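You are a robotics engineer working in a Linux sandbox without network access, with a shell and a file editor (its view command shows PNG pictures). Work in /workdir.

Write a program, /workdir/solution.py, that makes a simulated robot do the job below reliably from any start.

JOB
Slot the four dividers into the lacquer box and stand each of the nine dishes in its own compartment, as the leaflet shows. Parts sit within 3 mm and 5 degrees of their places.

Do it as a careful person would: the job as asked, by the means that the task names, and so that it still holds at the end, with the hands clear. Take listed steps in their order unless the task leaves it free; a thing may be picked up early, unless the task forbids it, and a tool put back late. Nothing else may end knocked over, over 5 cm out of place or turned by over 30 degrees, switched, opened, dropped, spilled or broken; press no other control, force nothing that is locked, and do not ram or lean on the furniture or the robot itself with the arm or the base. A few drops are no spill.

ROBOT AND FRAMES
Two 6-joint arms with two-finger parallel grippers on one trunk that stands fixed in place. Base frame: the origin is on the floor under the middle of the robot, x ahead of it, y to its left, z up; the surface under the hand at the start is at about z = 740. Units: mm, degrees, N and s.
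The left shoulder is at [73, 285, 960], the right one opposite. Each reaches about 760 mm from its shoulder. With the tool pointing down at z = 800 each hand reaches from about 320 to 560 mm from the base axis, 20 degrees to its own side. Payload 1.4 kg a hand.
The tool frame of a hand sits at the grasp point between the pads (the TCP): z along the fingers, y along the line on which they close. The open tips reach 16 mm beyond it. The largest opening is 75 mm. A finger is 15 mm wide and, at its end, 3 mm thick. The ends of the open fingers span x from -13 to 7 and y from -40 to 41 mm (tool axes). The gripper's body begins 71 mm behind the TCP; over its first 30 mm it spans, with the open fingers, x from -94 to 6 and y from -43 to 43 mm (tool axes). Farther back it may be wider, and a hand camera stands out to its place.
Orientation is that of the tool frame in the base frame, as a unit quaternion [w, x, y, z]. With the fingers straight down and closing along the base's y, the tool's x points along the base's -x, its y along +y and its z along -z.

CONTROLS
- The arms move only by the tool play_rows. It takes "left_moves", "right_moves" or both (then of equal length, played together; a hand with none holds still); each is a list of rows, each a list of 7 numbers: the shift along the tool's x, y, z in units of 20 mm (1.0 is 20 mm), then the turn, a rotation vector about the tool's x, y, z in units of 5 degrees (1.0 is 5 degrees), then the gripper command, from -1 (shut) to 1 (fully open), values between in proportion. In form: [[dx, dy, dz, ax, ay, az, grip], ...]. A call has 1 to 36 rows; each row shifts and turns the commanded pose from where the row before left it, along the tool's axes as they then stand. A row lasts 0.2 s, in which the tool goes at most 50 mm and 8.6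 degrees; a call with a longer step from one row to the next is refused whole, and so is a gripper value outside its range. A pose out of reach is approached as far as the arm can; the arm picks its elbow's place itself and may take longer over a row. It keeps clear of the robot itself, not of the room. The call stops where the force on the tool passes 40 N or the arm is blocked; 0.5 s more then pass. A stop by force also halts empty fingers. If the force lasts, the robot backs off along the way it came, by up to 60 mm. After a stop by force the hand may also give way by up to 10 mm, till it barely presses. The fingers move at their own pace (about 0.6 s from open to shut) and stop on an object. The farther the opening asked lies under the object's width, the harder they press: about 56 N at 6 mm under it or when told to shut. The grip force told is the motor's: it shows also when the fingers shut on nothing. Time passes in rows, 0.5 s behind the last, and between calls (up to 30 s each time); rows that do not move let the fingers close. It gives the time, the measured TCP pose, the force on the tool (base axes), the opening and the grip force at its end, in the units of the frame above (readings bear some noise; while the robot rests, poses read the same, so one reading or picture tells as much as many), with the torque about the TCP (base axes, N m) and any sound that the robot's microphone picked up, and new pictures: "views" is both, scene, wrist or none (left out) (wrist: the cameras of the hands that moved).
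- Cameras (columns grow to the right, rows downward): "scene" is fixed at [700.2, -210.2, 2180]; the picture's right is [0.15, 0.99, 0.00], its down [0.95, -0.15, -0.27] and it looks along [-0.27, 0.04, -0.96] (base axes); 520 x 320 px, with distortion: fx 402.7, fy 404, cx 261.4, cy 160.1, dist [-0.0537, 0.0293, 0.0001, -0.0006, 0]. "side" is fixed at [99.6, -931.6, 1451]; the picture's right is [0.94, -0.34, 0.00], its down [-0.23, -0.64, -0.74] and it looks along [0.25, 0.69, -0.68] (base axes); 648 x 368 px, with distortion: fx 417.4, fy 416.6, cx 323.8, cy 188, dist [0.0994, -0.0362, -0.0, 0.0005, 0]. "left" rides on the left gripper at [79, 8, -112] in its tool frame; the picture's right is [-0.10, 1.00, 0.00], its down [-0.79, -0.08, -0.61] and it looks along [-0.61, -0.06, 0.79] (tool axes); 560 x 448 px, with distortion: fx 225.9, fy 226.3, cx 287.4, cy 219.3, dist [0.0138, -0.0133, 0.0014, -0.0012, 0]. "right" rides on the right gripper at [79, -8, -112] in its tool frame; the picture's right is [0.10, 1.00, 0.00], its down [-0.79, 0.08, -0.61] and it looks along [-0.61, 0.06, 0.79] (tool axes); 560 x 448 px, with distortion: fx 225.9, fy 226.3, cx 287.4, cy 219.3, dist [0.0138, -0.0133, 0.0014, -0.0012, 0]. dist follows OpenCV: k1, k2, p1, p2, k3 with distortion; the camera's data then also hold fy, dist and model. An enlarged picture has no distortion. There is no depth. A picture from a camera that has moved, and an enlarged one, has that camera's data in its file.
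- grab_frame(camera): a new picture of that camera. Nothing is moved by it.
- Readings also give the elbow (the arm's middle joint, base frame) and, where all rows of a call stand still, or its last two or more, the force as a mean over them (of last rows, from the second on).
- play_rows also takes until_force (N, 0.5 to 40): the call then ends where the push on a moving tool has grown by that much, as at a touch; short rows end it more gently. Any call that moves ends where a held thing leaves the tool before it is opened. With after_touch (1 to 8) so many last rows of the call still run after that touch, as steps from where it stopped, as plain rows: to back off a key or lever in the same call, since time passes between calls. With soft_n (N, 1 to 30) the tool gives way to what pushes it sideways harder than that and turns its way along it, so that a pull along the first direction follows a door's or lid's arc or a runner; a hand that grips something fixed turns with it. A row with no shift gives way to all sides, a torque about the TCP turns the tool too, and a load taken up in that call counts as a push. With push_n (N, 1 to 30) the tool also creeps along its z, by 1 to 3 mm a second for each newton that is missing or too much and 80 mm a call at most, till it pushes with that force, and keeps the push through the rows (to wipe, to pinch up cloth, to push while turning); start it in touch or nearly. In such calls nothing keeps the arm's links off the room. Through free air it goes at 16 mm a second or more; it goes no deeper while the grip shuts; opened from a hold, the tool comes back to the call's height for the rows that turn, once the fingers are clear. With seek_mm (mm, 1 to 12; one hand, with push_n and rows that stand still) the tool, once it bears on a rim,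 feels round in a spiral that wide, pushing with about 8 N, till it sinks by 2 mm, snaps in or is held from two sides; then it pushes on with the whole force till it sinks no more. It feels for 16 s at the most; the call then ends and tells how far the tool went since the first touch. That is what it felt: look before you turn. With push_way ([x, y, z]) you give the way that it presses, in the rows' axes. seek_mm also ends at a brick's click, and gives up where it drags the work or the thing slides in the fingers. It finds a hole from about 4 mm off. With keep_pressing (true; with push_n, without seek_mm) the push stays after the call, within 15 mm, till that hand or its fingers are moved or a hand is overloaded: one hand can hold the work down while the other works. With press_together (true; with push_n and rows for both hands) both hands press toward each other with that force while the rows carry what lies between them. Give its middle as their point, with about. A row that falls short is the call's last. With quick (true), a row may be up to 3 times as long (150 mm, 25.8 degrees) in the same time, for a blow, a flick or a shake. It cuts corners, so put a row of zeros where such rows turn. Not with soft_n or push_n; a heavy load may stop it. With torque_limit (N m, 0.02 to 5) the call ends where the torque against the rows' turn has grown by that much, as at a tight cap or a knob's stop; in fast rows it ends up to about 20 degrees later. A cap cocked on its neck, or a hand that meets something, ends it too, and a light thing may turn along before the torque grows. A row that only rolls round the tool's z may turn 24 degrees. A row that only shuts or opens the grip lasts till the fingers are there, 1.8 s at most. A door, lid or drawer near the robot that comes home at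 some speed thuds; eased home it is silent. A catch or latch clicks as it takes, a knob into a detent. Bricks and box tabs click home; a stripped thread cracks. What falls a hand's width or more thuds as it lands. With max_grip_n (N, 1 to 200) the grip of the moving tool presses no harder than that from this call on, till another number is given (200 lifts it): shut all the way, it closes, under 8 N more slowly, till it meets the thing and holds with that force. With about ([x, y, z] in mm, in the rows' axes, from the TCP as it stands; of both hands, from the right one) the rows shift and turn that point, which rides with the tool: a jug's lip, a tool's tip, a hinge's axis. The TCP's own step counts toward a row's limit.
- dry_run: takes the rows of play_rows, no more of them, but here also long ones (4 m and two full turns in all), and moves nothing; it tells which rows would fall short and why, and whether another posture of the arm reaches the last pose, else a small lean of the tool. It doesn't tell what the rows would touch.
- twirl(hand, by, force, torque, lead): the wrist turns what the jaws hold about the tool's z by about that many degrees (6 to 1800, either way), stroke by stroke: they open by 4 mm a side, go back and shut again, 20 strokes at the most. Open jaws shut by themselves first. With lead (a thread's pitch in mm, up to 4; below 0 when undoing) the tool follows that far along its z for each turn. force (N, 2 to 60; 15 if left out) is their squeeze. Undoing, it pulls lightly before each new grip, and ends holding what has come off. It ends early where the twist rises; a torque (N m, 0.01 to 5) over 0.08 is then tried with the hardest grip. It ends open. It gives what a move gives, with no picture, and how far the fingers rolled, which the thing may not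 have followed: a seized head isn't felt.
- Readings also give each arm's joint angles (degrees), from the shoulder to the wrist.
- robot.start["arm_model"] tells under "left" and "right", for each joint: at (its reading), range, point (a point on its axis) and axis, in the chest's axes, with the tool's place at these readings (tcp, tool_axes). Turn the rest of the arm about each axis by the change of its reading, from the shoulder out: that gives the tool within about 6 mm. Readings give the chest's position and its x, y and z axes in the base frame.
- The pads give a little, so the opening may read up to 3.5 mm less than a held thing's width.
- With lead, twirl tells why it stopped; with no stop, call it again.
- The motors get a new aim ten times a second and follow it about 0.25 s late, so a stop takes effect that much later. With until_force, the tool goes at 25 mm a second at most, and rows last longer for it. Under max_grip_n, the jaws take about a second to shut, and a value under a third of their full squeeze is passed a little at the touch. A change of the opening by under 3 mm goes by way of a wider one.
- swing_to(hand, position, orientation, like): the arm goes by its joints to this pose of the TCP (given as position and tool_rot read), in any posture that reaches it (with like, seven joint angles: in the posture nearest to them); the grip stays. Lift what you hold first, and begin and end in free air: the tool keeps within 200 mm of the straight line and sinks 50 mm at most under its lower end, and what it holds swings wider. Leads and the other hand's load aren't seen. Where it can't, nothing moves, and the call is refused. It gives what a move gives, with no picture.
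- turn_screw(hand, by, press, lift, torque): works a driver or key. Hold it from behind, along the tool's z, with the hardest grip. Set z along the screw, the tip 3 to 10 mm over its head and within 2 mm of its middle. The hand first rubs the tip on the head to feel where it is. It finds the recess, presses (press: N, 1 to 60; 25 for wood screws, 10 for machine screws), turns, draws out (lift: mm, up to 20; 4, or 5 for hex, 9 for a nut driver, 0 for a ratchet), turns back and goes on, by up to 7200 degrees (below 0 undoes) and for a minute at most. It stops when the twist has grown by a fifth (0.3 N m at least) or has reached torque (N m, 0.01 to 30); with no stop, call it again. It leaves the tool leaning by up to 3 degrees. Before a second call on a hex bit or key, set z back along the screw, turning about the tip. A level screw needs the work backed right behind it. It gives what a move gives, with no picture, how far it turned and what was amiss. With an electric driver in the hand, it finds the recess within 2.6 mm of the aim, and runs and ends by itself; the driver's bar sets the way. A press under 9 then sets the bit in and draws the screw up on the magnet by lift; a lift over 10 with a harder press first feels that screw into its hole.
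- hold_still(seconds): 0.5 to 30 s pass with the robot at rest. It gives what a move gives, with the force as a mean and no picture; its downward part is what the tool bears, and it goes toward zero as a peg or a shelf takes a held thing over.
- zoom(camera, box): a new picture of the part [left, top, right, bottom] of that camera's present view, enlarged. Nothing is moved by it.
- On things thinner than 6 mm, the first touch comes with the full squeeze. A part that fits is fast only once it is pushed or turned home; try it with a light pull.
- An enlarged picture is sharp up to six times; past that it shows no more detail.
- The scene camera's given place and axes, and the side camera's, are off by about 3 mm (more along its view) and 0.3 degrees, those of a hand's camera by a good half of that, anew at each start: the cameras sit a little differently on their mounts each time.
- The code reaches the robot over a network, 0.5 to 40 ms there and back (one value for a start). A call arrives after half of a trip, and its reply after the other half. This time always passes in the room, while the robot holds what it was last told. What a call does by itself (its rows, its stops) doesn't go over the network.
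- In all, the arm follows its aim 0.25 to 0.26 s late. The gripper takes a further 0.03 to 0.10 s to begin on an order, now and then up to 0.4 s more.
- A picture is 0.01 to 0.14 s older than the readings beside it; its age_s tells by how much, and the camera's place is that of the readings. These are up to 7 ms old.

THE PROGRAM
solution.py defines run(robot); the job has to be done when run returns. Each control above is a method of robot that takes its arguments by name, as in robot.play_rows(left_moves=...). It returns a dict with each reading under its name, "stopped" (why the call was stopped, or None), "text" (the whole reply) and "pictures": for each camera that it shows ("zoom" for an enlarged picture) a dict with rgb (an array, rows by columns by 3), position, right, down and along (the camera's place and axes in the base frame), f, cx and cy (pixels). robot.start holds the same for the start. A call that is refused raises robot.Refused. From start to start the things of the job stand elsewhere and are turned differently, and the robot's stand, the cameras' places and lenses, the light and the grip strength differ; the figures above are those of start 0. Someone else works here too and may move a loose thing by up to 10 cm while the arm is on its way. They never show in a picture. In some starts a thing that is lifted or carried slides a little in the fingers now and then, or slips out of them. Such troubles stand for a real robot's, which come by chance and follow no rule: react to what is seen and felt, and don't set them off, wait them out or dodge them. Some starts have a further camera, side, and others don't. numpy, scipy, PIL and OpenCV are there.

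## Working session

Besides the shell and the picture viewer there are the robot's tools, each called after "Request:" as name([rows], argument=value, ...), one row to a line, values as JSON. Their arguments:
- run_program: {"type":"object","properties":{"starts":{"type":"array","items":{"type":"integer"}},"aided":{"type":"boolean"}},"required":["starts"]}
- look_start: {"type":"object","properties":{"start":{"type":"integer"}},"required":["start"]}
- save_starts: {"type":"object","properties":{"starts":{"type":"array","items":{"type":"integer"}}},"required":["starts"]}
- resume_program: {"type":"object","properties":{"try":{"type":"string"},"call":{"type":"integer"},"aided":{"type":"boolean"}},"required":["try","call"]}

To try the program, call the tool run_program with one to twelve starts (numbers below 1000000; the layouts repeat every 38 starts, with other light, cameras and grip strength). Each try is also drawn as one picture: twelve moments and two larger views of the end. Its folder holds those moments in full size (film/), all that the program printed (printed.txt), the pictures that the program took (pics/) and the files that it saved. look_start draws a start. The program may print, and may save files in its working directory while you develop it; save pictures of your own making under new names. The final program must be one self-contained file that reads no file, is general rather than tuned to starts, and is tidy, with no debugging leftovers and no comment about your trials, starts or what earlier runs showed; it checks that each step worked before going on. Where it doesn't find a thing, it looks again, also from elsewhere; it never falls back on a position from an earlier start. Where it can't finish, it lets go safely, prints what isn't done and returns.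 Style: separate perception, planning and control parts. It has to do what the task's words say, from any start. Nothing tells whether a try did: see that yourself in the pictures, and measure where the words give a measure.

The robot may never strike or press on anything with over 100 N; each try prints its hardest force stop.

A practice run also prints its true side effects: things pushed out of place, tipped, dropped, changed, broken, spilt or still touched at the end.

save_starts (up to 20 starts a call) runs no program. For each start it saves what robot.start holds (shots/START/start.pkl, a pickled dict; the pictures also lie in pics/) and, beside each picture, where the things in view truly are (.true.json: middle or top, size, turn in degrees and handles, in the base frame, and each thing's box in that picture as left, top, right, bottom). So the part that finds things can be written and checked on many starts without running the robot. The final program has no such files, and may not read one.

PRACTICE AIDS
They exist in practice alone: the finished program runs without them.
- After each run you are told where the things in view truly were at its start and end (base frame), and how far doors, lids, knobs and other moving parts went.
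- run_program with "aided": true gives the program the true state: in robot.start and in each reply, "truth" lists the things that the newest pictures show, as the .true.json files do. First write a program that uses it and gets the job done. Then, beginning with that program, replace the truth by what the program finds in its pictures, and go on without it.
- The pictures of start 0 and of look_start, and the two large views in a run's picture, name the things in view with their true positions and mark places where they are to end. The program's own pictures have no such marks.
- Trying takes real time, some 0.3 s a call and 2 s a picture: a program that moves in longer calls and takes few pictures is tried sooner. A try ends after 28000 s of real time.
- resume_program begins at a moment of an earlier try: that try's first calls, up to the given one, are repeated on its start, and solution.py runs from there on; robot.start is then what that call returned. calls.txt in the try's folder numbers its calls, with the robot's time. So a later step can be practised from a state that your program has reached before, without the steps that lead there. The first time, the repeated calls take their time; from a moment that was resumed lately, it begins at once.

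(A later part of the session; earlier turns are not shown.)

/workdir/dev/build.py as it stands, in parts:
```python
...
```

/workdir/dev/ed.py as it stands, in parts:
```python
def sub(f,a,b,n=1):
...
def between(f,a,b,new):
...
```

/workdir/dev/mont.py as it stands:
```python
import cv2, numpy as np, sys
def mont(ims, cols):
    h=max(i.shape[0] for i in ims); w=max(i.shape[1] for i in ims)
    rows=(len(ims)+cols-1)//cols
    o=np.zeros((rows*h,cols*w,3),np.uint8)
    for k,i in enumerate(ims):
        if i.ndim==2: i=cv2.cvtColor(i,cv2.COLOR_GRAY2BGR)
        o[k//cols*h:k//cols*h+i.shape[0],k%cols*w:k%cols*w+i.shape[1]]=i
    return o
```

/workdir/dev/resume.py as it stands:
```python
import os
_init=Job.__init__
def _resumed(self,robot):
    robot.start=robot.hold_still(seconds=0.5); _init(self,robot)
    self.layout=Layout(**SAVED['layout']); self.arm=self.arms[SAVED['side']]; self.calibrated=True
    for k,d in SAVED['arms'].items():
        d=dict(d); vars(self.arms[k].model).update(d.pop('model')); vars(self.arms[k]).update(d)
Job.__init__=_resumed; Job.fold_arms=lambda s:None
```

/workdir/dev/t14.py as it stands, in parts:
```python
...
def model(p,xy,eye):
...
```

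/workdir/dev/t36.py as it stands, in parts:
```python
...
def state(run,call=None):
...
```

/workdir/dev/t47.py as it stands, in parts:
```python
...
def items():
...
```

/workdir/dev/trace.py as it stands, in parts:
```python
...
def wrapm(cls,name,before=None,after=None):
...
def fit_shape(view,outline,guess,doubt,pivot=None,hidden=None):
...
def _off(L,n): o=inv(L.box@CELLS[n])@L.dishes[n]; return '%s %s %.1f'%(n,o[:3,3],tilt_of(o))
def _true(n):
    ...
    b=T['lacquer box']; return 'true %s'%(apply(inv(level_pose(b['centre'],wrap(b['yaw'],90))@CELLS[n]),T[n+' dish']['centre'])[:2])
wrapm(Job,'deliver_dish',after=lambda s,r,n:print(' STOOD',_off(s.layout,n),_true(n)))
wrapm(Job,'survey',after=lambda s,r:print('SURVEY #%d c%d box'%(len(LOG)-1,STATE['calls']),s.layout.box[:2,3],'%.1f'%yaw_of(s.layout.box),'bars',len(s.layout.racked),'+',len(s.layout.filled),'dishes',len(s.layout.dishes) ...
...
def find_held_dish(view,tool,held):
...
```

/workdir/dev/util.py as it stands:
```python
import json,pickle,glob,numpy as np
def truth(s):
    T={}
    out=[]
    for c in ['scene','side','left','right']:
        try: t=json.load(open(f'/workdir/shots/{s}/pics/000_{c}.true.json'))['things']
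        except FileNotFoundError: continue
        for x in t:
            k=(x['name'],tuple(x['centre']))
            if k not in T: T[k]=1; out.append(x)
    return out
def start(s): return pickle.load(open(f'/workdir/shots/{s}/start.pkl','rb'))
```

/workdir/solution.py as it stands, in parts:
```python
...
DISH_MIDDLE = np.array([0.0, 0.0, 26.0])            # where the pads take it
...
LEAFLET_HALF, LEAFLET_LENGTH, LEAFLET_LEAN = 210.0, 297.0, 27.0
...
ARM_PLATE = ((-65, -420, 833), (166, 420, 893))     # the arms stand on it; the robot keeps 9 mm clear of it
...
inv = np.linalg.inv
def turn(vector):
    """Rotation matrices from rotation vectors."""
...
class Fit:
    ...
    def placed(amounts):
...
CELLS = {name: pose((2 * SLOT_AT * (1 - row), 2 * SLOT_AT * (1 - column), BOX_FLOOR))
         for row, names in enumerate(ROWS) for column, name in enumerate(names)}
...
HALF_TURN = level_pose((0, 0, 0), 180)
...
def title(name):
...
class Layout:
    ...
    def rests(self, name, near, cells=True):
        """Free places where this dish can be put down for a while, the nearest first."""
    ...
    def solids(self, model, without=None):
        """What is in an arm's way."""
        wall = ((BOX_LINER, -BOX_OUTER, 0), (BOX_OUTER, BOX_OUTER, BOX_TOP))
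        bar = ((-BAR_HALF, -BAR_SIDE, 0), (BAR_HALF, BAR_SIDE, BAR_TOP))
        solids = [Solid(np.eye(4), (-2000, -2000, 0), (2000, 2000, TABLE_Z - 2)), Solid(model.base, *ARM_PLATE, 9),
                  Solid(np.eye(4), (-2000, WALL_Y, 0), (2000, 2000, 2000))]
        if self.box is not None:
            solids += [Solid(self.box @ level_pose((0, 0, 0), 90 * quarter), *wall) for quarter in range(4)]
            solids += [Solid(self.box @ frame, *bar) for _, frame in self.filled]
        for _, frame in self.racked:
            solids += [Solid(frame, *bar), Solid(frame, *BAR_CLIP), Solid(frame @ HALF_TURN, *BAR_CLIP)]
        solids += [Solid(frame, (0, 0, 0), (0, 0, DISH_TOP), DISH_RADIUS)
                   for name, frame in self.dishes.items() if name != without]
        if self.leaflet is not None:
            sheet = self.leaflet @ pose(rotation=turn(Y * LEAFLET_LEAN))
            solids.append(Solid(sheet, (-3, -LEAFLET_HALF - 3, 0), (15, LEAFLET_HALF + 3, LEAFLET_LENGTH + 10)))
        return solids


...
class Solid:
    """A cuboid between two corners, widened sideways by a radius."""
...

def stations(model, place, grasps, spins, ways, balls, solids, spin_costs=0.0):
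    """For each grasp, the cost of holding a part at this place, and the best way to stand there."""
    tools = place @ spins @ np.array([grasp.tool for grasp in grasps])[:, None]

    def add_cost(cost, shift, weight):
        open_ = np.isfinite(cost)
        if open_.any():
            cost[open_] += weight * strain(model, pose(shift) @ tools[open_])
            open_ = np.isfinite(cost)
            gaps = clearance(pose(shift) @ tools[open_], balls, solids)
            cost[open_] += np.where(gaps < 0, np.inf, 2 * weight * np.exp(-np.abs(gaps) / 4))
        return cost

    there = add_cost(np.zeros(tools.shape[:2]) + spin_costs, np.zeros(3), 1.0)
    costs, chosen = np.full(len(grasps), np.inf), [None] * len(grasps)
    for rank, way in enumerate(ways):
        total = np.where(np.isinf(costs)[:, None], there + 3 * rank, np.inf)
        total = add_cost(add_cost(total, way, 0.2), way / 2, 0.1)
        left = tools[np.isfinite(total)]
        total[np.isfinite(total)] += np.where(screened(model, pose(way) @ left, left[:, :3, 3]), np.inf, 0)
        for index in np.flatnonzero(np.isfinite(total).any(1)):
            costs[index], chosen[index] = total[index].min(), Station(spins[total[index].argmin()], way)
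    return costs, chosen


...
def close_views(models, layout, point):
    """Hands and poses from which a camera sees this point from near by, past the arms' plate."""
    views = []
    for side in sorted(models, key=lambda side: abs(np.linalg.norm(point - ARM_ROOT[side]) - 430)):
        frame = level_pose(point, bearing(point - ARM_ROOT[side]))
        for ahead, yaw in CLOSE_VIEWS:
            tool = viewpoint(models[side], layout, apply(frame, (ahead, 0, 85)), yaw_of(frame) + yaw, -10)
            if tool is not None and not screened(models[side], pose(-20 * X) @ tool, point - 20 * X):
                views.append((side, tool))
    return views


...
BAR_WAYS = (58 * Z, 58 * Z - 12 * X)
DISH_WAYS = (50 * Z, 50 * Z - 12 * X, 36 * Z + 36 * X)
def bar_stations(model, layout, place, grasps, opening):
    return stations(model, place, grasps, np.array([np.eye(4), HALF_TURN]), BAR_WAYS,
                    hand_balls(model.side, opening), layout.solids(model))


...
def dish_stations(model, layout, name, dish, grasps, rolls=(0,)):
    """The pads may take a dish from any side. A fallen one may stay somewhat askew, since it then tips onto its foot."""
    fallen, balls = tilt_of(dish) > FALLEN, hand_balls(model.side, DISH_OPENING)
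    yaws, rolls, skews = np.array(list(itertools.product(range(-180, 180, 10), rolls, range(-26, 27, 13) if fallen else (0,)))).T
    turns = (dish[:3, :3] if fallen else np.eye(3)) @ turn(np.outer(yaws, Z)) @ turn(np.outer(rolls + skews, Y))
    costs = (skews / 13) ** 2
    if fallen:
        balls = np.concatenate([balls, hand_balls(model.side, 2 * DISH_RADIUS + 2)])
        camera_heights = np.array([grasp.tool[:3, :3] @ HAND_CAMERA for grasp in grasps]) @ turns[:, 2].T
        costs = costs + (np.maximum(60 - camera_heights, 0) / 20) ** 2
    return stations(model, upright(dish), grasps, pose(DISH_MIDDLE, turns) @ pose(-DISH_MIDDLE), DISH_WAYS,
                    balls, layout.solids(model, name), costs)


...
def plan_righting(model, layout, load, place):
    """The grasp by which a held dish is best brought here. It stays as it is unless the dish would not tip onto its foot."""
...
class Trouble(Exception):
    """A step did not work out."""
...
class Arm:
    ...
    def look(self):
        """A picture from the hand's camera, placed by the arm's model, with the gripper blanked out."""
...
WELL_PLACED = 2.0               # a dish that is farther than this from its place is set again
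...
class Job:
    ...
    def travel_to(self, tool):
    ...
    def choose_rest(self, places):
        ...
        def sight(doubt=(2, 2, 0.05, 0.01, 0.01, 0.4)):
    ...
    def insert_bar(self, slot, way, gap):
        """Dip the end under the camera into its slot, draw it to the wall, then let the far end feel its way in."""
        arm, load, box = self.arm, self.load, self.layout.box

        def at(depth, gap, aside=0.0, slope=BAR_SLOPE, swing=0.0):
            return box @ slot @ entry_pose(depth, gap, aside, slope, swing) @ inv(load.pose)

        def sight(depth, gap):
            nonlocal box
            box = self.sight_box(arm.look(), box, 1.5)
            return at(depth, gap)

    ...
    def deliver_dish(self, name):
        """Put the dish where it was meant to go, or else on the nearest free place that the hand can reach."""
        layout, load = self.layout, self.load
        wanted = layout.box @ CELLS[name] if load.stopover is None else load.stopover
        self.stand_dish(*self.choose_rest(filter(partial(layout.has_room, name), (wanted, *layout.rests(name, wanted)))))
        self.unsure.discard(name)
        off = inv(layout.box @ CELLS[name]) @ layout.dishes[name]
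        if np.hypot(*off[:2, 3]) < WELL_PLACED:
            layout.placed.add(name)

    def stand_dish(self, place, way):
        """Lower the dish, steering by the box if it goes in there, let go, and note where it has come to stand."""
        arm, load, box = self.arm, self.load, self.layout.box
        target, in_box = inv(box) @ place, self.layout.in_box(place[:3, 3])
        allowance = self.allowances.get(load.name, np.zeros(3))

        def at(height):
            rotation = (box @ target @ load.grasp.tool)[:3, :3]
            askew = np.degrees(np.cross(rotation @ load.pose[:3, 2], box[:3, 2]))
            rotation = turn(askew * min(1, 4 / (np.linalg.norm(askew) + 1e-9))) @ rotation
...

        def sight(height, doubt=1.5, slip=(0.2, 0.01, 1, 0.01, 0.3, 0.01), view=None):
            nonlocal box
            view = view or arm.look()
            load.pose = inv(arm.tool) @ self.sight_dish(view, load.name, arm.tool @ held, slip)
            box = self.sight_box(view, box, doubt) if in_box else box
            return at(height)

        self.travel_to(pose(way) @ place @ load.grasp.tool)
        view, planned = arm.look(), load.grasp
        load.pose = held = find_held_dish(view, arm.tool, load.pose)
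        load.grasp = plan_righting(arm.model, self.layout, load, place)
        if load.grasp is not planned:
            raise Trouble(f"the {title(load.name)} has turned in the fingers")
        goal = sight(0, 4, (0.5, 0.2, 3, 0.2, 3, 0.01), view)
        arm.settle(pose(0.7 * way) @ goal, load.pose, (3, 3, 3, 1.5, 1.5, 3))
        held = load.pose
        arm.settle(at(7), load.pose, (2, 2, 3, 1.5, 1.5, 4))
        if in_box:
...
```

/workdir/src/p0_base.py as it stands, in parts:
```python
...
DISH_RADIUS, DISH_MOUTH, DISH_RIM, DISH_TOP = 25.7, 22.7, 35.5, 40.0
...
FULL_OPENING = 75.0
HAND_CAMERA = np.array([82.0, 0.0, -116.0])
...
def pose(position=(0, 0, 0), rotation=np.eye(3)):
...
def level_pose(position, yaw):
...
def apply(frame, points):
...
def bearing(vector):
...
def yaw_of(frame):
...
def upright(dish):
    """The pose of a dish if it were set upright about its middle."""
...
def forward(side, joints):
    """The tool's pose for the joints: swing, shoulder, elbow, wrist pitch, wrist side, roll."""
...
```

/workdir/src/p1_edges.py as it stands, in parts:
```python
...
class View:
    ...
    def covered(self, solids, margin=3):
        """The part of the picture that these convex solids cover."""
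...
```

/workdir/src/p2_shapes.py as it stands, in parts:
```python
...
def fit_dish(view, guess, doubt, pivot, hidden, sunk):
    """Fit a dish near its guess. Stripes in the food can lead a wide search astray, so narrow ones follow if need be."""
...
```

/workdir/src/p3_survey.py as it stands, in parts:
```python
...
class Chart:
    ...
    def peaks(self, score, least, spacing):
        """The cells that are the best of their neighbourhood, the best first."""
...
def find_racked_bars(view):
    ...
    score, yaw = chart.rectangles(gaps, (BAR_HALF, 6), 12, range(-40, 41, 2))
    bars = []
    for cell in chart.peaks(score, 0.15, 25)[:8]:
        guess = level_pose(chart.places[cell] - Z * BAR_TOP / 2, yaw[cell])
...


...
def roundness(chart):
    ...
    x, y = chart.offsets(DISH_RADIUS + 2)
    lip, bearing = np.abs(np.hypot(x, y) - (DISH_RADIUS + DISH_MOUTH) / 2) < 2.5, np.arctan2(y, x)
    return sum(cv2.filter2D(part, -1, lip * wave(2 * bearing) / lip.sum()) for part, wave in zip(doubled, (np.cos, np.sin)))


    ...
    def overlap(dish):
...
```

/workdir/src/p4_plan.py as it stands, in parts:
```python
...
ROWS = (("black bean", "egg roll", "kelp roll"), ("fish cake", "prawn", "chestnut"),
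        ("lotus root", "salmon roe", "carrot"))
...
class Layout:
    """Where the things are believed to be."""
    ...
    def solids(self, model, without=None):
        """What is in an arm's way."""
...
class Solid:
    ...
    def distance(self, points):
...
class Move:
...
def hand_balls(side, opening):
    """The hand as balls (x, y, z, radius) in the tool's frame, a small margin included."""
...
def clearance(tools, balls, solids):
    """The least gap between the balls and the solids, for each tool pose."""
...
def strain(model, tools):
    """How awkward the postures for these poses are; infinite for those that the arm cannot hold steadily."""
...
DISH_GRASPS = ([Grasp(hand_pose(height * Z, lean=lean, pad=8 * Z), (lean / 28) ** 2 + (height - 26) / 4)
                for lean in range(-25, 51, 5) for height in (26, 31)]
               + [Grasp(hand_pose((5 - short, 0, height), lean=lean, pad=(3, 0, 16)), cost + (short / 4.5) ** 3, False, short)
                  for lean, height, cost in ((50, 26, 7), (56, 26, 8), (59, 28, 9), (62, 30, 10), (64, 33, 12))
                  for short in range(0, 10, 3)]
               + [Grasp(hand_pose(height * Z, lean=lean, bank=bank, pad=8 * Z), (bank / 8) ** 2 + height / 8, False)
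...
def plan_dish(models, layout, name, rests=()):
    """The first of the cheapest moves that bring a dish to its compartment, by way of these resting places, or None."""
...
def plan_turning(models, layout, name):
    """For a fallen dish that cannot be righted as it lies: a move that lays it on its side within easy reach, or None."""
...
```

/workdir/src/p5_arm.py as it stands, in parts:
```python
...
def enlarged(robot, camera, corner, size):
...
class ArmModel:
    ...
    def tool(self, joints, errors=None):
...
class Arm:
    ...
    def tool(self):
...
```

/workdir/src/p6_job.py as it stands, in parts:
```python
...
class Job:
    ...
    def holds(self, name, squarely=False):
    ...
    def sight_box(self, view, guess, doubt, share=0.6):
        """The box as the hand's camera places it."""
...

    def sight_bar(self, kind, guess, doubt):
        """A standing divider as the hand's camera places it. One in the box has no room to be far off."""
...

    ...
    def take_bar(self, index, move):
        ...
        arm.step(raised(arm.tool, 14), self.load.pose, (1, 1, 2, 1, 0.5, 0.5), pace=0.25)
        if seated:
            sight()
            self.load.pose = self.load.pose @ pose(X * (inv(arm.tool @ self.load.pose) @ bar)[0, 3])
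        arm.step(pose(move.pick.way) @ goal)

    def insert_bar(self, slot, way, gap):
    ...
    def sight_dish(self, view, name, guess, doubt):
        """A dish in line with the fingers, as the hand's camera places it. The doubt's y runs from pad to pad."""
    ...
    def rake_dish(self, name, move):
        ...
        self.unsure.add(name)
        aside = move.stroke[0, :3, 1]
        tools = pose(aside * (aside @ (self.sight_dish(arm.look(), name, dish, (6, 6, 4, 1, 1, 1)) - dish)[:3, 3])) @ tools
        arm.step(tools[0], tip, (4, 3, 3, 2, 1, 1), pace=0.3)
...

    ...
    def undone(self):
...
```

View /workdir/dev/a.png

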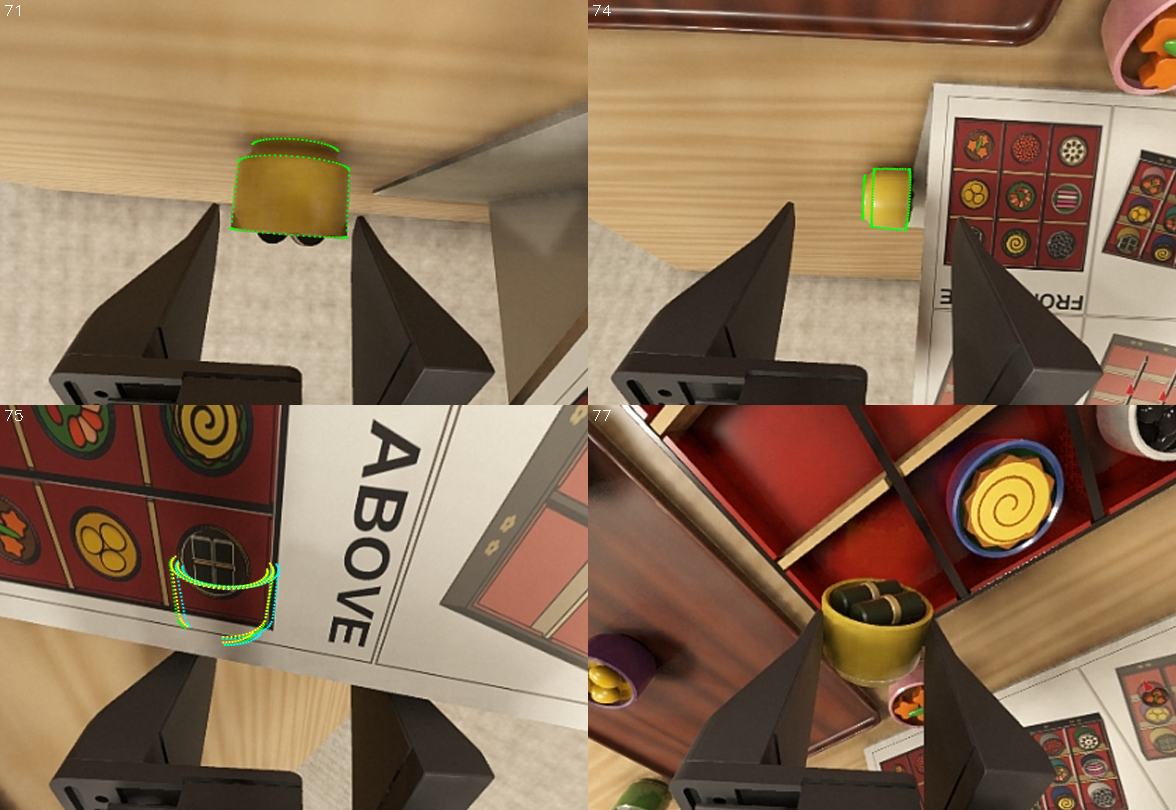

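```bash
cd /workdir/dev; cat t36.py | head -30; cat ed.py; grep -n "screened" ../src/*.py
```

```text
from lib import *
def state(run,call=None):
    S=pickle.load(open(glob.glob(f'/workdir/runs/{run}')[0]+'/saves.pkl','rb')); s=S[call or max(S)]
    lay=Layout(**s['layout']); models={}
    for k,a in s['arms'].items():
        m=ArmModel(k); vars(m).update(a['model']); m.setbacks=[]; models[k]=m
    return lay,models
if __name__=='__main__':
    lay,models=state('023_start73',377)
    cell=lay.box@CELLS['carrot']; print(cell[:3,3],lay.dishes['carrot'][:3,3],lay.dishes['salmon roe'][:3,3],yaw_of(lay.box))
    for place in (cell,lay.dishes['carrot']):
      for s,m in models.items():
        c,st=dish_stations(m,lay,'carrot',place,DISH_GRASPS)
        print(s,[(round(np.degrees(np.arcsin(g.tool[0,2]))),g.firm,round(x,1),round(yaw_of(t.spin))) for g,x,t in zip(DISH_GRASPS,c,st) if t])
    for s,m in models.items():
      print(s)
      for lean in range(-25,16,5):
        T=np.array([pose(cell[:3,3])@hand_pose(26*Z,yaw,lean,pad=8*Z) for yaw in range(-120,121,15)])
        print(lean,' '.join('%4.0f/%-4.0f'%(a,min(b,99)) for a,b in zip(clearance(T,hand_balls(s,63),lay.solids(['carrot'])),np.maximum(strain(m,T),strain(m,pose(50*Z)@T)))))
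def sub(f,a,b,n=1):
    f='/workdir/'+f if '/' in f else __import__('glob').glob('/workdir/src/'+f+'*.py')[0]
    s=open(f).read(); assert s.count(a)>=1,(f,a)
    assert n==0 or s.count(a)==n,(f,a,s.count(a))
    open(f,'w').write(s.replace(a,b))
def between(f,a,b,new):
    f='/workdir/'+f if '/' in f else __import__('glob').glob('/workdir/src/'+f+'*.py')[0]
    s=open(f).read(); i=s.index(a); j=len(s) if b is None else s.index(b,i+1); open(f,'w').write(s[:i]+new+s[j:])
../src/p4_plan.py:188:def screened(model, tools, points):
../src/p4_plan.py:213:        total[np.isfinite(total)] += np.where(screened(model, pose(way) @ left, left[:, :3, 3]), np.inf, 0)
../src/p4_plan.py:249:            if tool is not None and not screened(models[side], pose(-20 * X) @ tool, point - 20 * X):
../src/p6_job.py:451:        if not (fallen or screened(arm.model, goal, goal[:3, 3])):
```

```bash
cd /workdir/dev; cat > t93.py <<'EOF'
from t36 import *
import lib
lay,models=state('049_start161',253)
name='kelp roll'
def show(m):
    if m is None: print(None); return
    T=upright(lay.dishes[name])@m.pick.spin@m.grasp.tool
    print(m.side,'cost %.1f'%m.cost,'lean',np.degrees(np.arcsin(m.grasp.tool[0,2])).round(),'tool',T[:3,3],'z',T[:3,2],'cam',apply(T,HAND_CAMERA),'way',m.pick.way,'gap',clearance(np.array([T,pose(m.pick.way)@T]),hand_balls(m.side,63),lay.solids(models[m.side],name)))
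print(lay.leaflet[:3,3],yaw_of(lay.leaflet))
show(plan_turning(models,lay,name))
_s=lib.screened
def screened(model,tools,points):
    cameras = tools[..., :3, :3] @ HAND_CAMERA + tools[..., :3, 3]
    return _s(model,tools,points)|(lay.solids(model)[-1].distance(np.linspace(cameras, points, 12)).min(0)<3)
lib.screened=screened
show(plan_turning(models,lay,name))
EOF
python3 t93.py
```

```text
[661.   -90.42 740.  ] -0.5690147932993072
right cost 3.4 lean 0.0 tool [ 745.61 -318.35  776.  ] z [ 0.77  0.   -0.64] cam [ 656.32 -236.5   850.22] way [ 0.  0. 50.] gap [0.38 4.23]
right cost 10.4 lean -20.0 tool [ 742.91 -321.09  778.25] z [ 0.72  0.34 -0.6 ] cam [ 637.47 -283.89  865.88] way [ 0.  0. 50.] gap [ 1.94 12.62]
```

```bash
cd /workdir/dev; cat > e4.py <<'EOF'
from ed import *
sub('p4','''        if self.leaflet is not None:
            sheet = self.leaflet @ pose(rotation=turn(Y * LEAFLET_LEAN))
            solids.append(Solid(sheet, (-3, -LEAFLET_HALF - 3, 0), (15, LEAFLET_HALF + 3, LEAFLET_LENGTH + 10)))
        return solids
''','''        return solids + self.sheets()

    def sheets(self):
        sheet = ((-3, -LEAFLET_HALF - 3, 0), (15, LEAFLET_HALF + 3, LEAFLET_LENGTH + 10))
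        return [] if self.leaflet is None else [Solid(self.leaflet @ pose(rotation=turn(Y * LEAFLET_LEAN)), *sheet)]

    def screened(self, model, tools, points):
        """Whether the arms' plate or the leaflet hides these points, or nearly, from the camera of a hand at these poses."""
        lines = np.linspace(tools[..., :3, :3] @ HAND_CAMERA + tools[..., :3, 3], points, 12)
        return np.min([screen.distance(lines) for screen in [Solid(model.base, *ARM_PLATE), *self.sheets()]], (0, 1)) < 8
''')
between('p4','def screened(model, tools, points):','def stations(','')
sub('p4','''def stations(model, place, grasps, spins, ways, balls, solids, spin_costs=0.0):
    """For each grasp, the cost of holding a part at this place, and the best way to stand there."""
    tools = place @ spins @ np.array([grasp.tool for grasp in grasps])[:, None]
''','''def stations(model, layout, place, grasps, spins, ways, balls, without=None, spin_costs=0.0):
    """For each grasp, the cost of holding a part at this place, and the best way to stand there."""
    tools, solids = place @ spins @ np.array([grasp.tool for grasp in grasps])[:, None], layout.solids(model, without)
''')
sub('p4','np.where(screened(model, pose(way) @ left','np.where(layout.screened(model, pose(way) @ left')
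sub('p4','not screened(models[side], pose','not layout.screened(models[side], pose')
sub('p4','''sees this point from near by, past the arms' plate."""''','''sees this point from near by, with nothing in the way."""''')
sub('p4','''    return stations(model, place, grasps, np.array([np.eye(4), HALF_TURN]), BAR_WAYS,
                    hand_balls(model.side, opening), layout.solids(model))''','''    return stations(model, layout, place, grasps, np.array([np.eye(4), HALF_TURN]), BAR_WAYS, hand_balls(model.side, opening))''')
sub('p4','''    return stations(model, upright(dish), grasps, pose(DISH_MIDDLE, turns) @ pose(-DISH_MIDDLE), DISH_WAYS,
                    balls, layout.solids(model, name), costs)''','''    spins = pose(DISH_MIDDLE, turns) @ pose(-DISH_MIDDLE)
    return stations(model, layout, upright(dish), grasps, spins, DISH_WAYS, balls, name, costs)''')
sub('p6','screened(arm.model, goal','layout.screened(arm.model, goal')
sub('p6','''        """Put the dish where it was meant to go, or else on the nearest free place that the hand can reach."""
        layout, load = self.layout, self.load
        wanted = layout.box @ CELLS[name] if load.stopover is None else load.stopover
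        self.stand_dish(*self.choose_rest(filter(partial(layout.has_room, name), (wanted, *layout.rests(name, wanted)))))
        self.unsure.discard(name)
        off = inv(layout.box @ CELLS[name]) @ layout.dishes[name]
        if np.hypot(*off[:2, 3]) < WELL_PLACED:
            layout.placed.add(name)

    def stand_dish(self, place, way):''','''        """Put the dish where it was meant to go, or else on the nearest free place that the hand can reach.

        If it has turned in the fingers on the way, the hand comes anew with a lean that makes up for that.
        """
        arm, layout, load, planned = self.arm, self.layout, self.load, self.load.grasp
        wanted = layout.box @ CELLS[name] if load.stopover is None else load.stopover
        place, way = self.choose_rest(filter(partial(layout.has_room, name), (wanted, *layout.rests(name, wanted))))
        self.travel_to(pose(way) @ place @ planned.tool)
        view = arm.look()
        load.pose = find_held_dish(view, arm.tool, load.pose)
        load.grasp = plan_righting(arm.model, layout, load, place)
        if load.grasp is planned:
            self.stand_dish(view, place, way)
            self.unsure.discard(name)
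            if np.hypot(*(inv(layout.box @ CELLS[name]) @ layout.dishes[name])[:2, 3]) < WELL_PLACED:
                layout.placed.add(name)

    def stand_dish(self, view, place, way):''')
sub('p6','''        self.travel_to(pose(way) @ place @ load.grasp.tool)
        view, planned = arm.look(), load.grasp
        load.pose = held = find_held_dish(view, arm.tool, load.pose)
        load.grasp = plan_righting(arm.model, self.layout, load, place)
        if load.grasp is not planned:
            raise Trouble(f"the {title(load.name)} has turned in the fingers")
        goal = sight(0''','''        goal = sight(0''')
sub('p6','''        arm, load, box = self.arm, self.load, self.layout.box
        target, in_box''','''        arm, load, held, box = self.arm, self.load, self.load.pose, self.layout.box
        target, in_box''')
sub('dev/trace.py',"wrapm(Job,'deliver_dish',after=lambda s,r,n:print(' STOOD',_off(s.layout,n),_true(n)))","wrapm(Job,'deliver_dish',after=lambda s,r,n:print(' STOOD',_off(s.layout,n),_true(n)) if not s.load else print('TROUBLE c%d TURNED'%STATE['calls']))")
EOF
python3 e4.py; cd ..; python3 dev/build.py; python3 dev/lint.py | tail -2; awk 'length>130 {print FILENAME": "FNR": "length}' src/*.py; awk '{ if (length>120) n++ } END {print n}' solution.py; cat dev/lint.py | tail -5
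```

```text
undefined set() unused {'run'}
attrs used once [] long lines 11
src/p4_plan.py: 188: 133
37
        if t.get_type()=='function' and s.is_local() and not s.is_referenced() and not s.get_name().startswith(('_','.')) and not any(s.get_name() in [x.get_name() for x in c.get_symbols()] for c in t.get_children()): print('unused local',t.get_name(),s.get_name())
    for c in t.get_children(): walk(c)
walk(top)
print('undefined',used-defined-set(dir(builtins)),'unused',defined-used)
print('attrs used once',[n for n in set(re.findall(r'def (\w+)',src)+re.findall(r'self\.(\w+)',src)) if len(re.findall(r'\b'+n+r'\b',src))<2],'long lines',sum(len(l)>125 for l in src.split('\n')))
```

```bash
cd /workdir; awk 'length>120 {print substr(FILENAME,5,2)":"FNR":"length": "$0}' src/*.py
```

```text
p2:33:124:     """Fit the box in a hand's view. The rim's many parallel edges allow false fits, so a poor one has to recur to count."""
p2:34:124:     outline, doubt, chance = partial(box_outline, filled=filled), np.repeat([doubt, doubt / 3], 3), np.random.default_rng(0)
p2:79:123:     """Both edges of a dish's rim, as far as the food leaves them free, and its silhouette unless it is sunk in the box."""
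p2:87:123:     lip = DISH_RIM + np.clip(1 - steepness, 0, 0.9)     # it is rounded, so its outline lies higher when seen from the side
p2:106:121:     """Whether the picture is smooth where this dish's wall would be. If not, the fit has taken the food for the wall."""
p2:115:121:     """Fit a dish near its guess. Stripes in the food can lead a wide search astray, so narrow ones follow if need be."""
p3:18:121:     "lotus root": ((219, 211, 197, 49), (183, 172, 154, 75), (208, 199, 182, 63), (137, 132, 113, 98), (90, 96, 61, 32)),
p3:148:121:         fits = {kind: fit_shape(view, partial(bar_outline, kind=kind, ground="tray"), guess, (4, 3, 0.01, 0.01, 0.01, 1))
p3:190:124:     return sum(cv2.filter2D(part, -1, lip * wave(2 * bearing) / lip.sum()) for part, wave in zip(doubled, (np.cos, np.sin)))
p3:226:121:     """The pose of a dish near this point, whichever way it lies, or None. Its outline and its glaze both have to fit."""
p3:236:121:         return fit_shape(view, dish_outline, guess, doubt * np.array([1, 1] + [freedom] * 4), pose(apply(guess, centre)))
p3:255:128:     return fit.pose if fits[0].holds(0.75, 60) and overlap(fit.pose) > 0.2 and apply(fit.pose, centre)[2] > floor + 10 else None
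p4:20:130: CLOSE_VIEWS = ((0, 0), (20, 50), (20, -50), (60, 85), (60, -85), (100, 85), (100, -85), (-50, 0), (-100, 0), (-160, 0), (-220, 0))
p4:87:125:         """Whether the arms' plate or the leaflet hides these points, or nearly, from the camera of a hand at these poses."""
p4:89:121:         return np.min([screen.distance(lines) for screen in [Solid(model.base, *ARM_PLATE), *self.sheets()]], (0, 1)) < 8
p4:188:133:     excess = np.stack([(model.least_elbow + 32 - elbow) / 14, (elbow - 135) / 15, (pitch - 78) / 6, sideways / 35, (roll - 90) / 20])
p4:222:123:     easy = (strain(model, tools) < 2) & (clearance(tools, hand_balls(model.side, FULL_OPENING), layout.solids(model)) > 18)
p4:295:126:                + [Grasp(hand_pose((5 - short, 0, height), lean=lean, pad=(3, 0, 16)), cost + (short / 4.5) ** 3, False, short)
p4:305:126:     return stations(model, layout, place, grasps, np.array([np.eye(4), HALF_TURN]), BAR_WAYS, hand_balls(model.side, opening))
p4:321:121:     """The pads may take a dish from any side. A fallen one may stay somewhat askew, since it then tips onto its foot."""
p4:323:129:     yaws, rolls, skews = np.array(list(itertools.product(range(-180, 180, 10), rolls, range(-26, 27, 13) if fallen else (0,)))).T
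p4:348:125:     """The grasp by which a held dish is best brought here. It stays as it is unless the dish would not tip onto its foot."""
p4:379:125:     return Move(sides[hand], DISH_GRASPS[index], picks[hand][index], totals[0], places[onward[0]] if onward[0] > 1 else None)
p4:383:122:     """For a fallen dish that cannot be righted as it lies: a move that lays it on its side within easy reach, or None."""
p4:395:125:     """The clear ways for a slanting divider to push a dish along a spiral toward the arm, and where the dish then stands."""
p4:402:129:         dishes = pose(root + Z * outward, turn(np.outer(bearings, Z))) @ pose(np.outer(reach - gains, X), turn(Z * side * slant))
p5:58:121:         self.base = pose(np.mean([(seen - forward(self.side, at))[:3, 3] for at, seen in self.sightings], 0) * [1, 1, 0])
p5:189:128:             fit = fit_shape(view, partial(finger_outline, opening=self.opening), self.tool, (2, 2, 2, 0.2, 0.2, 0.2), view.pose)
p5:201:127:         close = enlarged(self.robot, self.side, np.clip((pixels.max(0) + pixels.min(0) - size) / 2, 0, view.size - size), size)
p6:108:128:         """Stand the held part outside the box if it can be. It is pressed down a little, which sets it level in the fingers."""
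p6:253:126:             bar = self.sight_box(arm.look(), bar @ inv(seat), doubt[0]) @ seat if seated else self.sight_bar(kind, bar, doubt)
p6:356:124:         fit = fit_dish(view, guess, doubt, level_pose(centre, bearing(tool[:3, 1]) - 90), view.covered(in_the_way, 1), sunk)
p6:364:121:         others = [apply(dish, DISH_MIDDLE) for other, dish in layout.dishes.items() if other not in self.unsure | {name}]
p6:368:124:         for point in [apply(dishes[name], DISH_MIDDLE) for dishes in (standing, layout.dishes) if name in dishes] + patches:
p6:384:125:         """A dish that may have fallen is looked for first. One that is astray in the box or far off goes before the rest."""
p6:416:123:         tools = pose(aside * (aside @ (self.sight_dish(arm.look(), name, dish, (6, 6, 4, 1, 1, 1)) - dish)[:3, 3])) @ tools
p6:587:121:     print("Not in place: " + ", ".join(job.undone()) if job.undone() else "All dividers and dishes are in their places.")
```

```bash
cd /workdir/dev; cat > e5.py <<'EOF'
from ed import *
sub('p2','''"""Fit the box in a hand's view. The rim's many parallel edges allow false fits, so a poor one has to recur to count."""
    outline, doubt, chance = partial(box_outline, filled=filled), np.repeat([doubt, doubt / 3], 3), np.random.default_rng(0)
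    fits = []''','''"""Fit the box in a hand's view. The rim's parallel edges allow false fits, so a poor one has to recur to count."""
    outline, doubt = partial(box_outline, filled=filled), np.repeat([doubt, doubt / 3], 3)
    fits, chance = [], np.random.default_rng(0)''')
sub('p2',"Both edges of a dish's rim, as far as the food leaves them free, and its silhouette unless it is sunk in the box.","Both edges of a dish's rim, where the food leaves them free, and its silhouette unless it is sunk in the box.")
sub('p2',"# it is rounded, so its outline lies higher when seen from the side","# it is rounded, so from the side its outline lies higher")
sub('p2',"If not, the fit has taken the food for the wall.","If not, the fit has taken the food for it.")
sub('p2',"Stripes in the food can lead a wide search astray, so narrow ones follow if need be.","Stripes in the food can mislead a wide search, so narrow ones follow if need be.")
sub('p3','''"lotus root": ((219, 211, 197, 49), (183, 172, 154, 75), (208, 199, 182, 63), (137, 132, 113, 98), (90, 96, 61, 32)),''','''"lotus root": ((219, 211, 197, 49), (183, 172, 154, 75), (208, 199, 182, 63), (137, 132, 113, 98),
                   (90, 96, 61, 32)),''')
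sub('p3','''    bars = []
    for cell in chart.peaks(score, 0.15''','''    bars, doubt = [], (4, 3, 0.01, 0.01, 0.01, 1)
    for cell in chart.peaks(score, 0.15''')
sub('p3','guess, (4, 3, 0.01, 0.01, 0.01, 1))','guess, doubt)')
sub('p3','''    lip, bearing = np.abs(np.hypot(x, y) - (DISH_RADIUS + DISH_MOUTH) / 2) < 2.5, np.arctan2(y, x)
    return sum(cv2.filter2D(part, -1, lip * wave(2 * bearing) / lip.sum()) for part, wave in zip(doubled, (np.cos, np.sin)))''','''    lip, angle = np.abs(np.hypot(x, y) - (DISH_RADIUS + DISH_MOUTH) / 2) < 2.5, np.arctan2(y, x)
    kernels = [lip * wave(2 * angle) / lip.sum() for wave in (np.cos, np.sin)]
    return sum(cv2.filter2D(part, -1, kernel) for part, kernel in zip(doubled, kernels))''')
sub('p3',"Its outline and its glaze both have to fit.","Outline and glaze both have to fit.")
sub('p3','''        return fit_shape(view, dish_outline, guess, doubt * np.array([1, 1] + [freedom] * 4), pose(apply(guess, centre)))''','''        return fit_shape(view, dish_outline, guess, [doubt] * 2 + [doubt * freedom] * 4, pose(apply(guess, centre)))''')
sub('p3','''    return fit.pose if fits[0].holds(0.75, 60) and overlap(fit.pose) > 0.2 and apply(fit.pose, centre)[2] > floor + 10 else None''','''    sound = fits[0].holds(0.75, 60) and overlap(fit.pose) > 0.2 and apply(fit.pose, centre)[2] > floor + 10
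    return fit.pose if sound else None''')
sub('p4','(100, 85), (100, -85), (-50, 0),','(100, 85), (100, -85),\n               (-50, 0),')
sub('p4',"hides these points, or nearly, from the camera of a hand at these poses.","hides these points, or nearly, from a hand at these poses.")
sub('p4','''        return np.min([screen.distance(lines) for screen in [Solid(model.base, *ARM_PLATE), *self.sheets()]], (0, 1)) < 8''','''        screens = [Solid(model.base, *ARM_PLATE), *self.sheets()]
        return np.min([screen.distance(lines) for screen in screens], (0, 1)) < 8''')
sub('p4','(pitch - 78) / 6, sideways / 35, (roll','(pitch - 78) / 6,\n                       sideways / 35, (roll')
sub('p4','''    easy = (strain(model, tools) < 2) & (clearance(tools, hand_balls(model.side, FULL_OPENING), layout.solids(model)) > 18)''','''    gaps = clearance(tools, hand_balls(model.side, FULL_OPENING), layout.solids(model))
    easy = (strain(model, tools) < 2) & (gaps > 18)''')
sub('p4','pad=(3, 0, 16)), cost + (short / 4.5) ** 3, False, short)','pad=(3, 0, 16)),\n                        cost + (short / 4.5) ** 3, False, short)')
sub('p4','''    return stations(model, layout, place, grasps, np.array([np.eye(4), HALF_TURN]), BAR_WAYS, hand_balls(model.side, opening))''','''    spins = np.array([np.eye(4), HALF_TURN])
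    return stations(model, layout, place, grasps, spins, BAR_WAYS, hand_balls(model.side, opening))''')
sub('p4',"A fallen one may stay somewhat askew, since it then tips onto its foot.","A fallen one may stay somewhat askew, as it then tips onto its foot.")
sub('p4','''    yaws, rolls, skews = np.array(list(itertools.product(range(-180, 180, 10), rolls, range(-26, 27, 13) if fallen else (0,)))).T''','''    skews = range(-26, 27, 13) if fallen else (0,)
    yaws, rolls, skews = np.array(list(itertools.product(range(-180, 180, 10), rolls, skews))).T''')
sub('p4',"The grasp by which a held dish is best brought here. It stays as it is unless the dish would not tip onto its foot.","The grasp by which a held dish is best brought here. It changes only if the dish would not tip onto its foot.")
sub('p4','''    return Move(sides[hand], DISH_GRASPS[index], picks[hand][index], totals[0], places[onward[0]] if onward[0] > 1 else None)''','''    stopover = places[onward[0]] if onward[0] > 1 else None
    return Move(sides[hand], DISH_GRASPS[index], picks[hand][index], totals[0], stopover)''')
sub('p4',"For a fallen dish that cannot be righted as it lies: a move that lays it on its side within easy reach, or None.","For a dish that cannot be righted as it lies: a move that lays it on its side within easy reach, or None.")
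sub('p4',"The clear ways for a slanting divider to push a dish along a spiral toward the arm, and where the dish then stands.","The clear ways for a slanting divider to push a dish along a spiral toward the arm, and where it then stands.")
sub('p4','''        dishes = pose(root + Z * outward, turn(np.outer(bearings, Z))) @ pose(np.outer(reach - gains, X), turn(Z * side * slant))''','''        rays = pose(root + Z * outward, turn(np.outer(bearings, Z)))
        dishes = rays @ pose(np.outer(reach - gains, X), turn(Z * side * slant))''')
sub('p5','''        self.base = pose(np.mean([(seen - forward(self.side, at))[:3, 3] for at, seen in self.sightings], 0) * [1, 1, 0])''','''        shifts = [(seen - forward(self.side, at))[:3, 3] for at, seen in self.sightings]
        self.base = pose(np.mean(shifts, 0) * [1, 1, 0])''')
sub('p5','''            fit = fit_shape(view, partial(finger_outline, opening=self.opening), self.tool, (2, 2, 2, 0.2, 0.2, 0.2), view.pose)''','''            fingers = partial(finger_outline, opening=self.opening)
            fit = fit_shape(view, fingers, self.tool, (2, 2, 2, 0.2, 0.2, 0.2), view.pose)''')
sub('p5','''        close = enlarged(self.robot, self.side, np.clip((pixels.max(0) + pixels.min(0) - size) / 2, 0, view.size - size), size)''','''        corner = np.clip((pixels.max(0) + pixels.min(0) - size) / 2, 0, view.size - size)
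        close = enlarged(self.robot, self.side, corner, size)''')
sub('p6',"Stand the held part outside the box if it can be. It is pressed down a little, which sets it level in the fingers.","Stand the held part outside the box if it can be. Pressing it down a little sets it level in the fingers.")
sub('p6','''            bar = self.sight_box(arm.look(), bar @ inv(seat), doubt[0]) @ seat if seated else self.sight_bar(kind, bar, doubt)
''','''            if seated:
                bar = self.sight_box(arm.look(), bar @ inv(seat), doubt[0]) @ seat
            else:
                bar = self.sight_bar(kind, bar, doubt)
''')
sub('p6','''        fit = fit_dish(view, guess, doubt, level_pose(centre, bearing(tool[:3, 1]) - 90), view.covered(in_the_way, 1), sunk)''','''        pivot = level_pose(centre, bearing(tool[:3, 1]) - 90)
        fit = fit_dish(view, guess, doubt, pivot, view.covered(in_the_way, 1), sunk)''')
sub('p6','''        others = [apply(dish, DISH_MIDDLE) for other, dish in layout.dishes.items() if other not in self.unsure | {name}]
''','''        others = [apply(layout.dishes[other], DISH_MIDDLE) for other in set(layout.dishes) - self.unsure - {name}]
        expected = [apply(dishes[name], DISH_MIDDLE) for dishes in (standing, layout.dishes) if name in dishes]
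''')
sub('p6','for point in [apply(dishes[name], DISH_MIDDLE) for dishes in (standing, layout.dishes) if name in dishes] + patches:','for point in expected + patches:')
sub('p6',"A dish that may have fallen is looked for first. One that is astray in the box or far off goes before the rest.","A dish that may have fallen is looked for first. One astray in the box or far off goes before the rest.")
sub('p6','''        aside = move.stroke[0, :3, 1]
        tools = pose(aside * (aside @ (self.sight_dish(arm.look(), name, dish, (6, 6, 4, 1, 1, 1)) - dish)[:3, 3])) @ tools''','''        aside, seen = move.stroke[0, :3, 1], self.sight_dish(arm.look(), name, dish, (6, 6, 4, 1, 1, 1))
        tools = pose(aside * (aside @ (seen - dish)[:3, 3])) @ tools''')
sub('p6','''    print("Not in place: " + ", ".join(job.undone()) if job.undone() else "All dividers and dishes are in their places.")''','''    undone = ", ".join(job.undone())
    print(f"Not in place: {undone}" if undone else "All dividers and dishes are in their places.")''')
EOF
python3 e5.py; cd ..; python3 dev/build.py; python3 dev/lint.py | tail -2;  awk 'length>120 {print substr(FILENAME,5,2)":"FNR":"length": "$0}' src/*.py; cd dev; cat > t94.py <<'EOF'
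from t36 import *
import types
old=types.ModuleType('old'); sys.modules['old']=old
for f in sorted(glob.glob('/workdir/dev/src_bak_0050/p*.py')): exec(compile(open(f).read(),f,'exec'),vars(old))
n=0
for r in sorted(glob.glob('/workdir/runs/04[3-9]_*/saves.pkl')):
    run=r.split('/')[-2]; S=pickle.load(open(r,'rb'))
    c=[c for c in sorted(S or {}) if len(S[c]['layout']['filled'])==4]
    if not c: continue
    lay,models=state(run,c[0]); lo=old.Layout(**vars(lay))
    for name in lay.dishes:
        if lay.dishes[name][0,3]<560 and name not in ROWS[0][:1]: continue
        a,b=plan_dish(models,lay,name,lay.rests(name,lay.dishes[name])[:3]),old.plan_dish(models,lo,name,lay.rests(name,lay.dishes[name])[:3]); n+=1
        if (a and a.cost)!=(b and b.cost): print(run,name,lay.dishes[name][:3,3],a and a.cost,b and b.cost)
print(n)
EOF
time python3 t94.py
```

```text
undefined set() unused {'run'}
attrs used once [] long lines 0
143
real	5m52.386s
user	4m46.671s
sys	1m5.748s
```

```bash
cd /workdir; python3 dev/build.py trace
```

```text
(no output)
```

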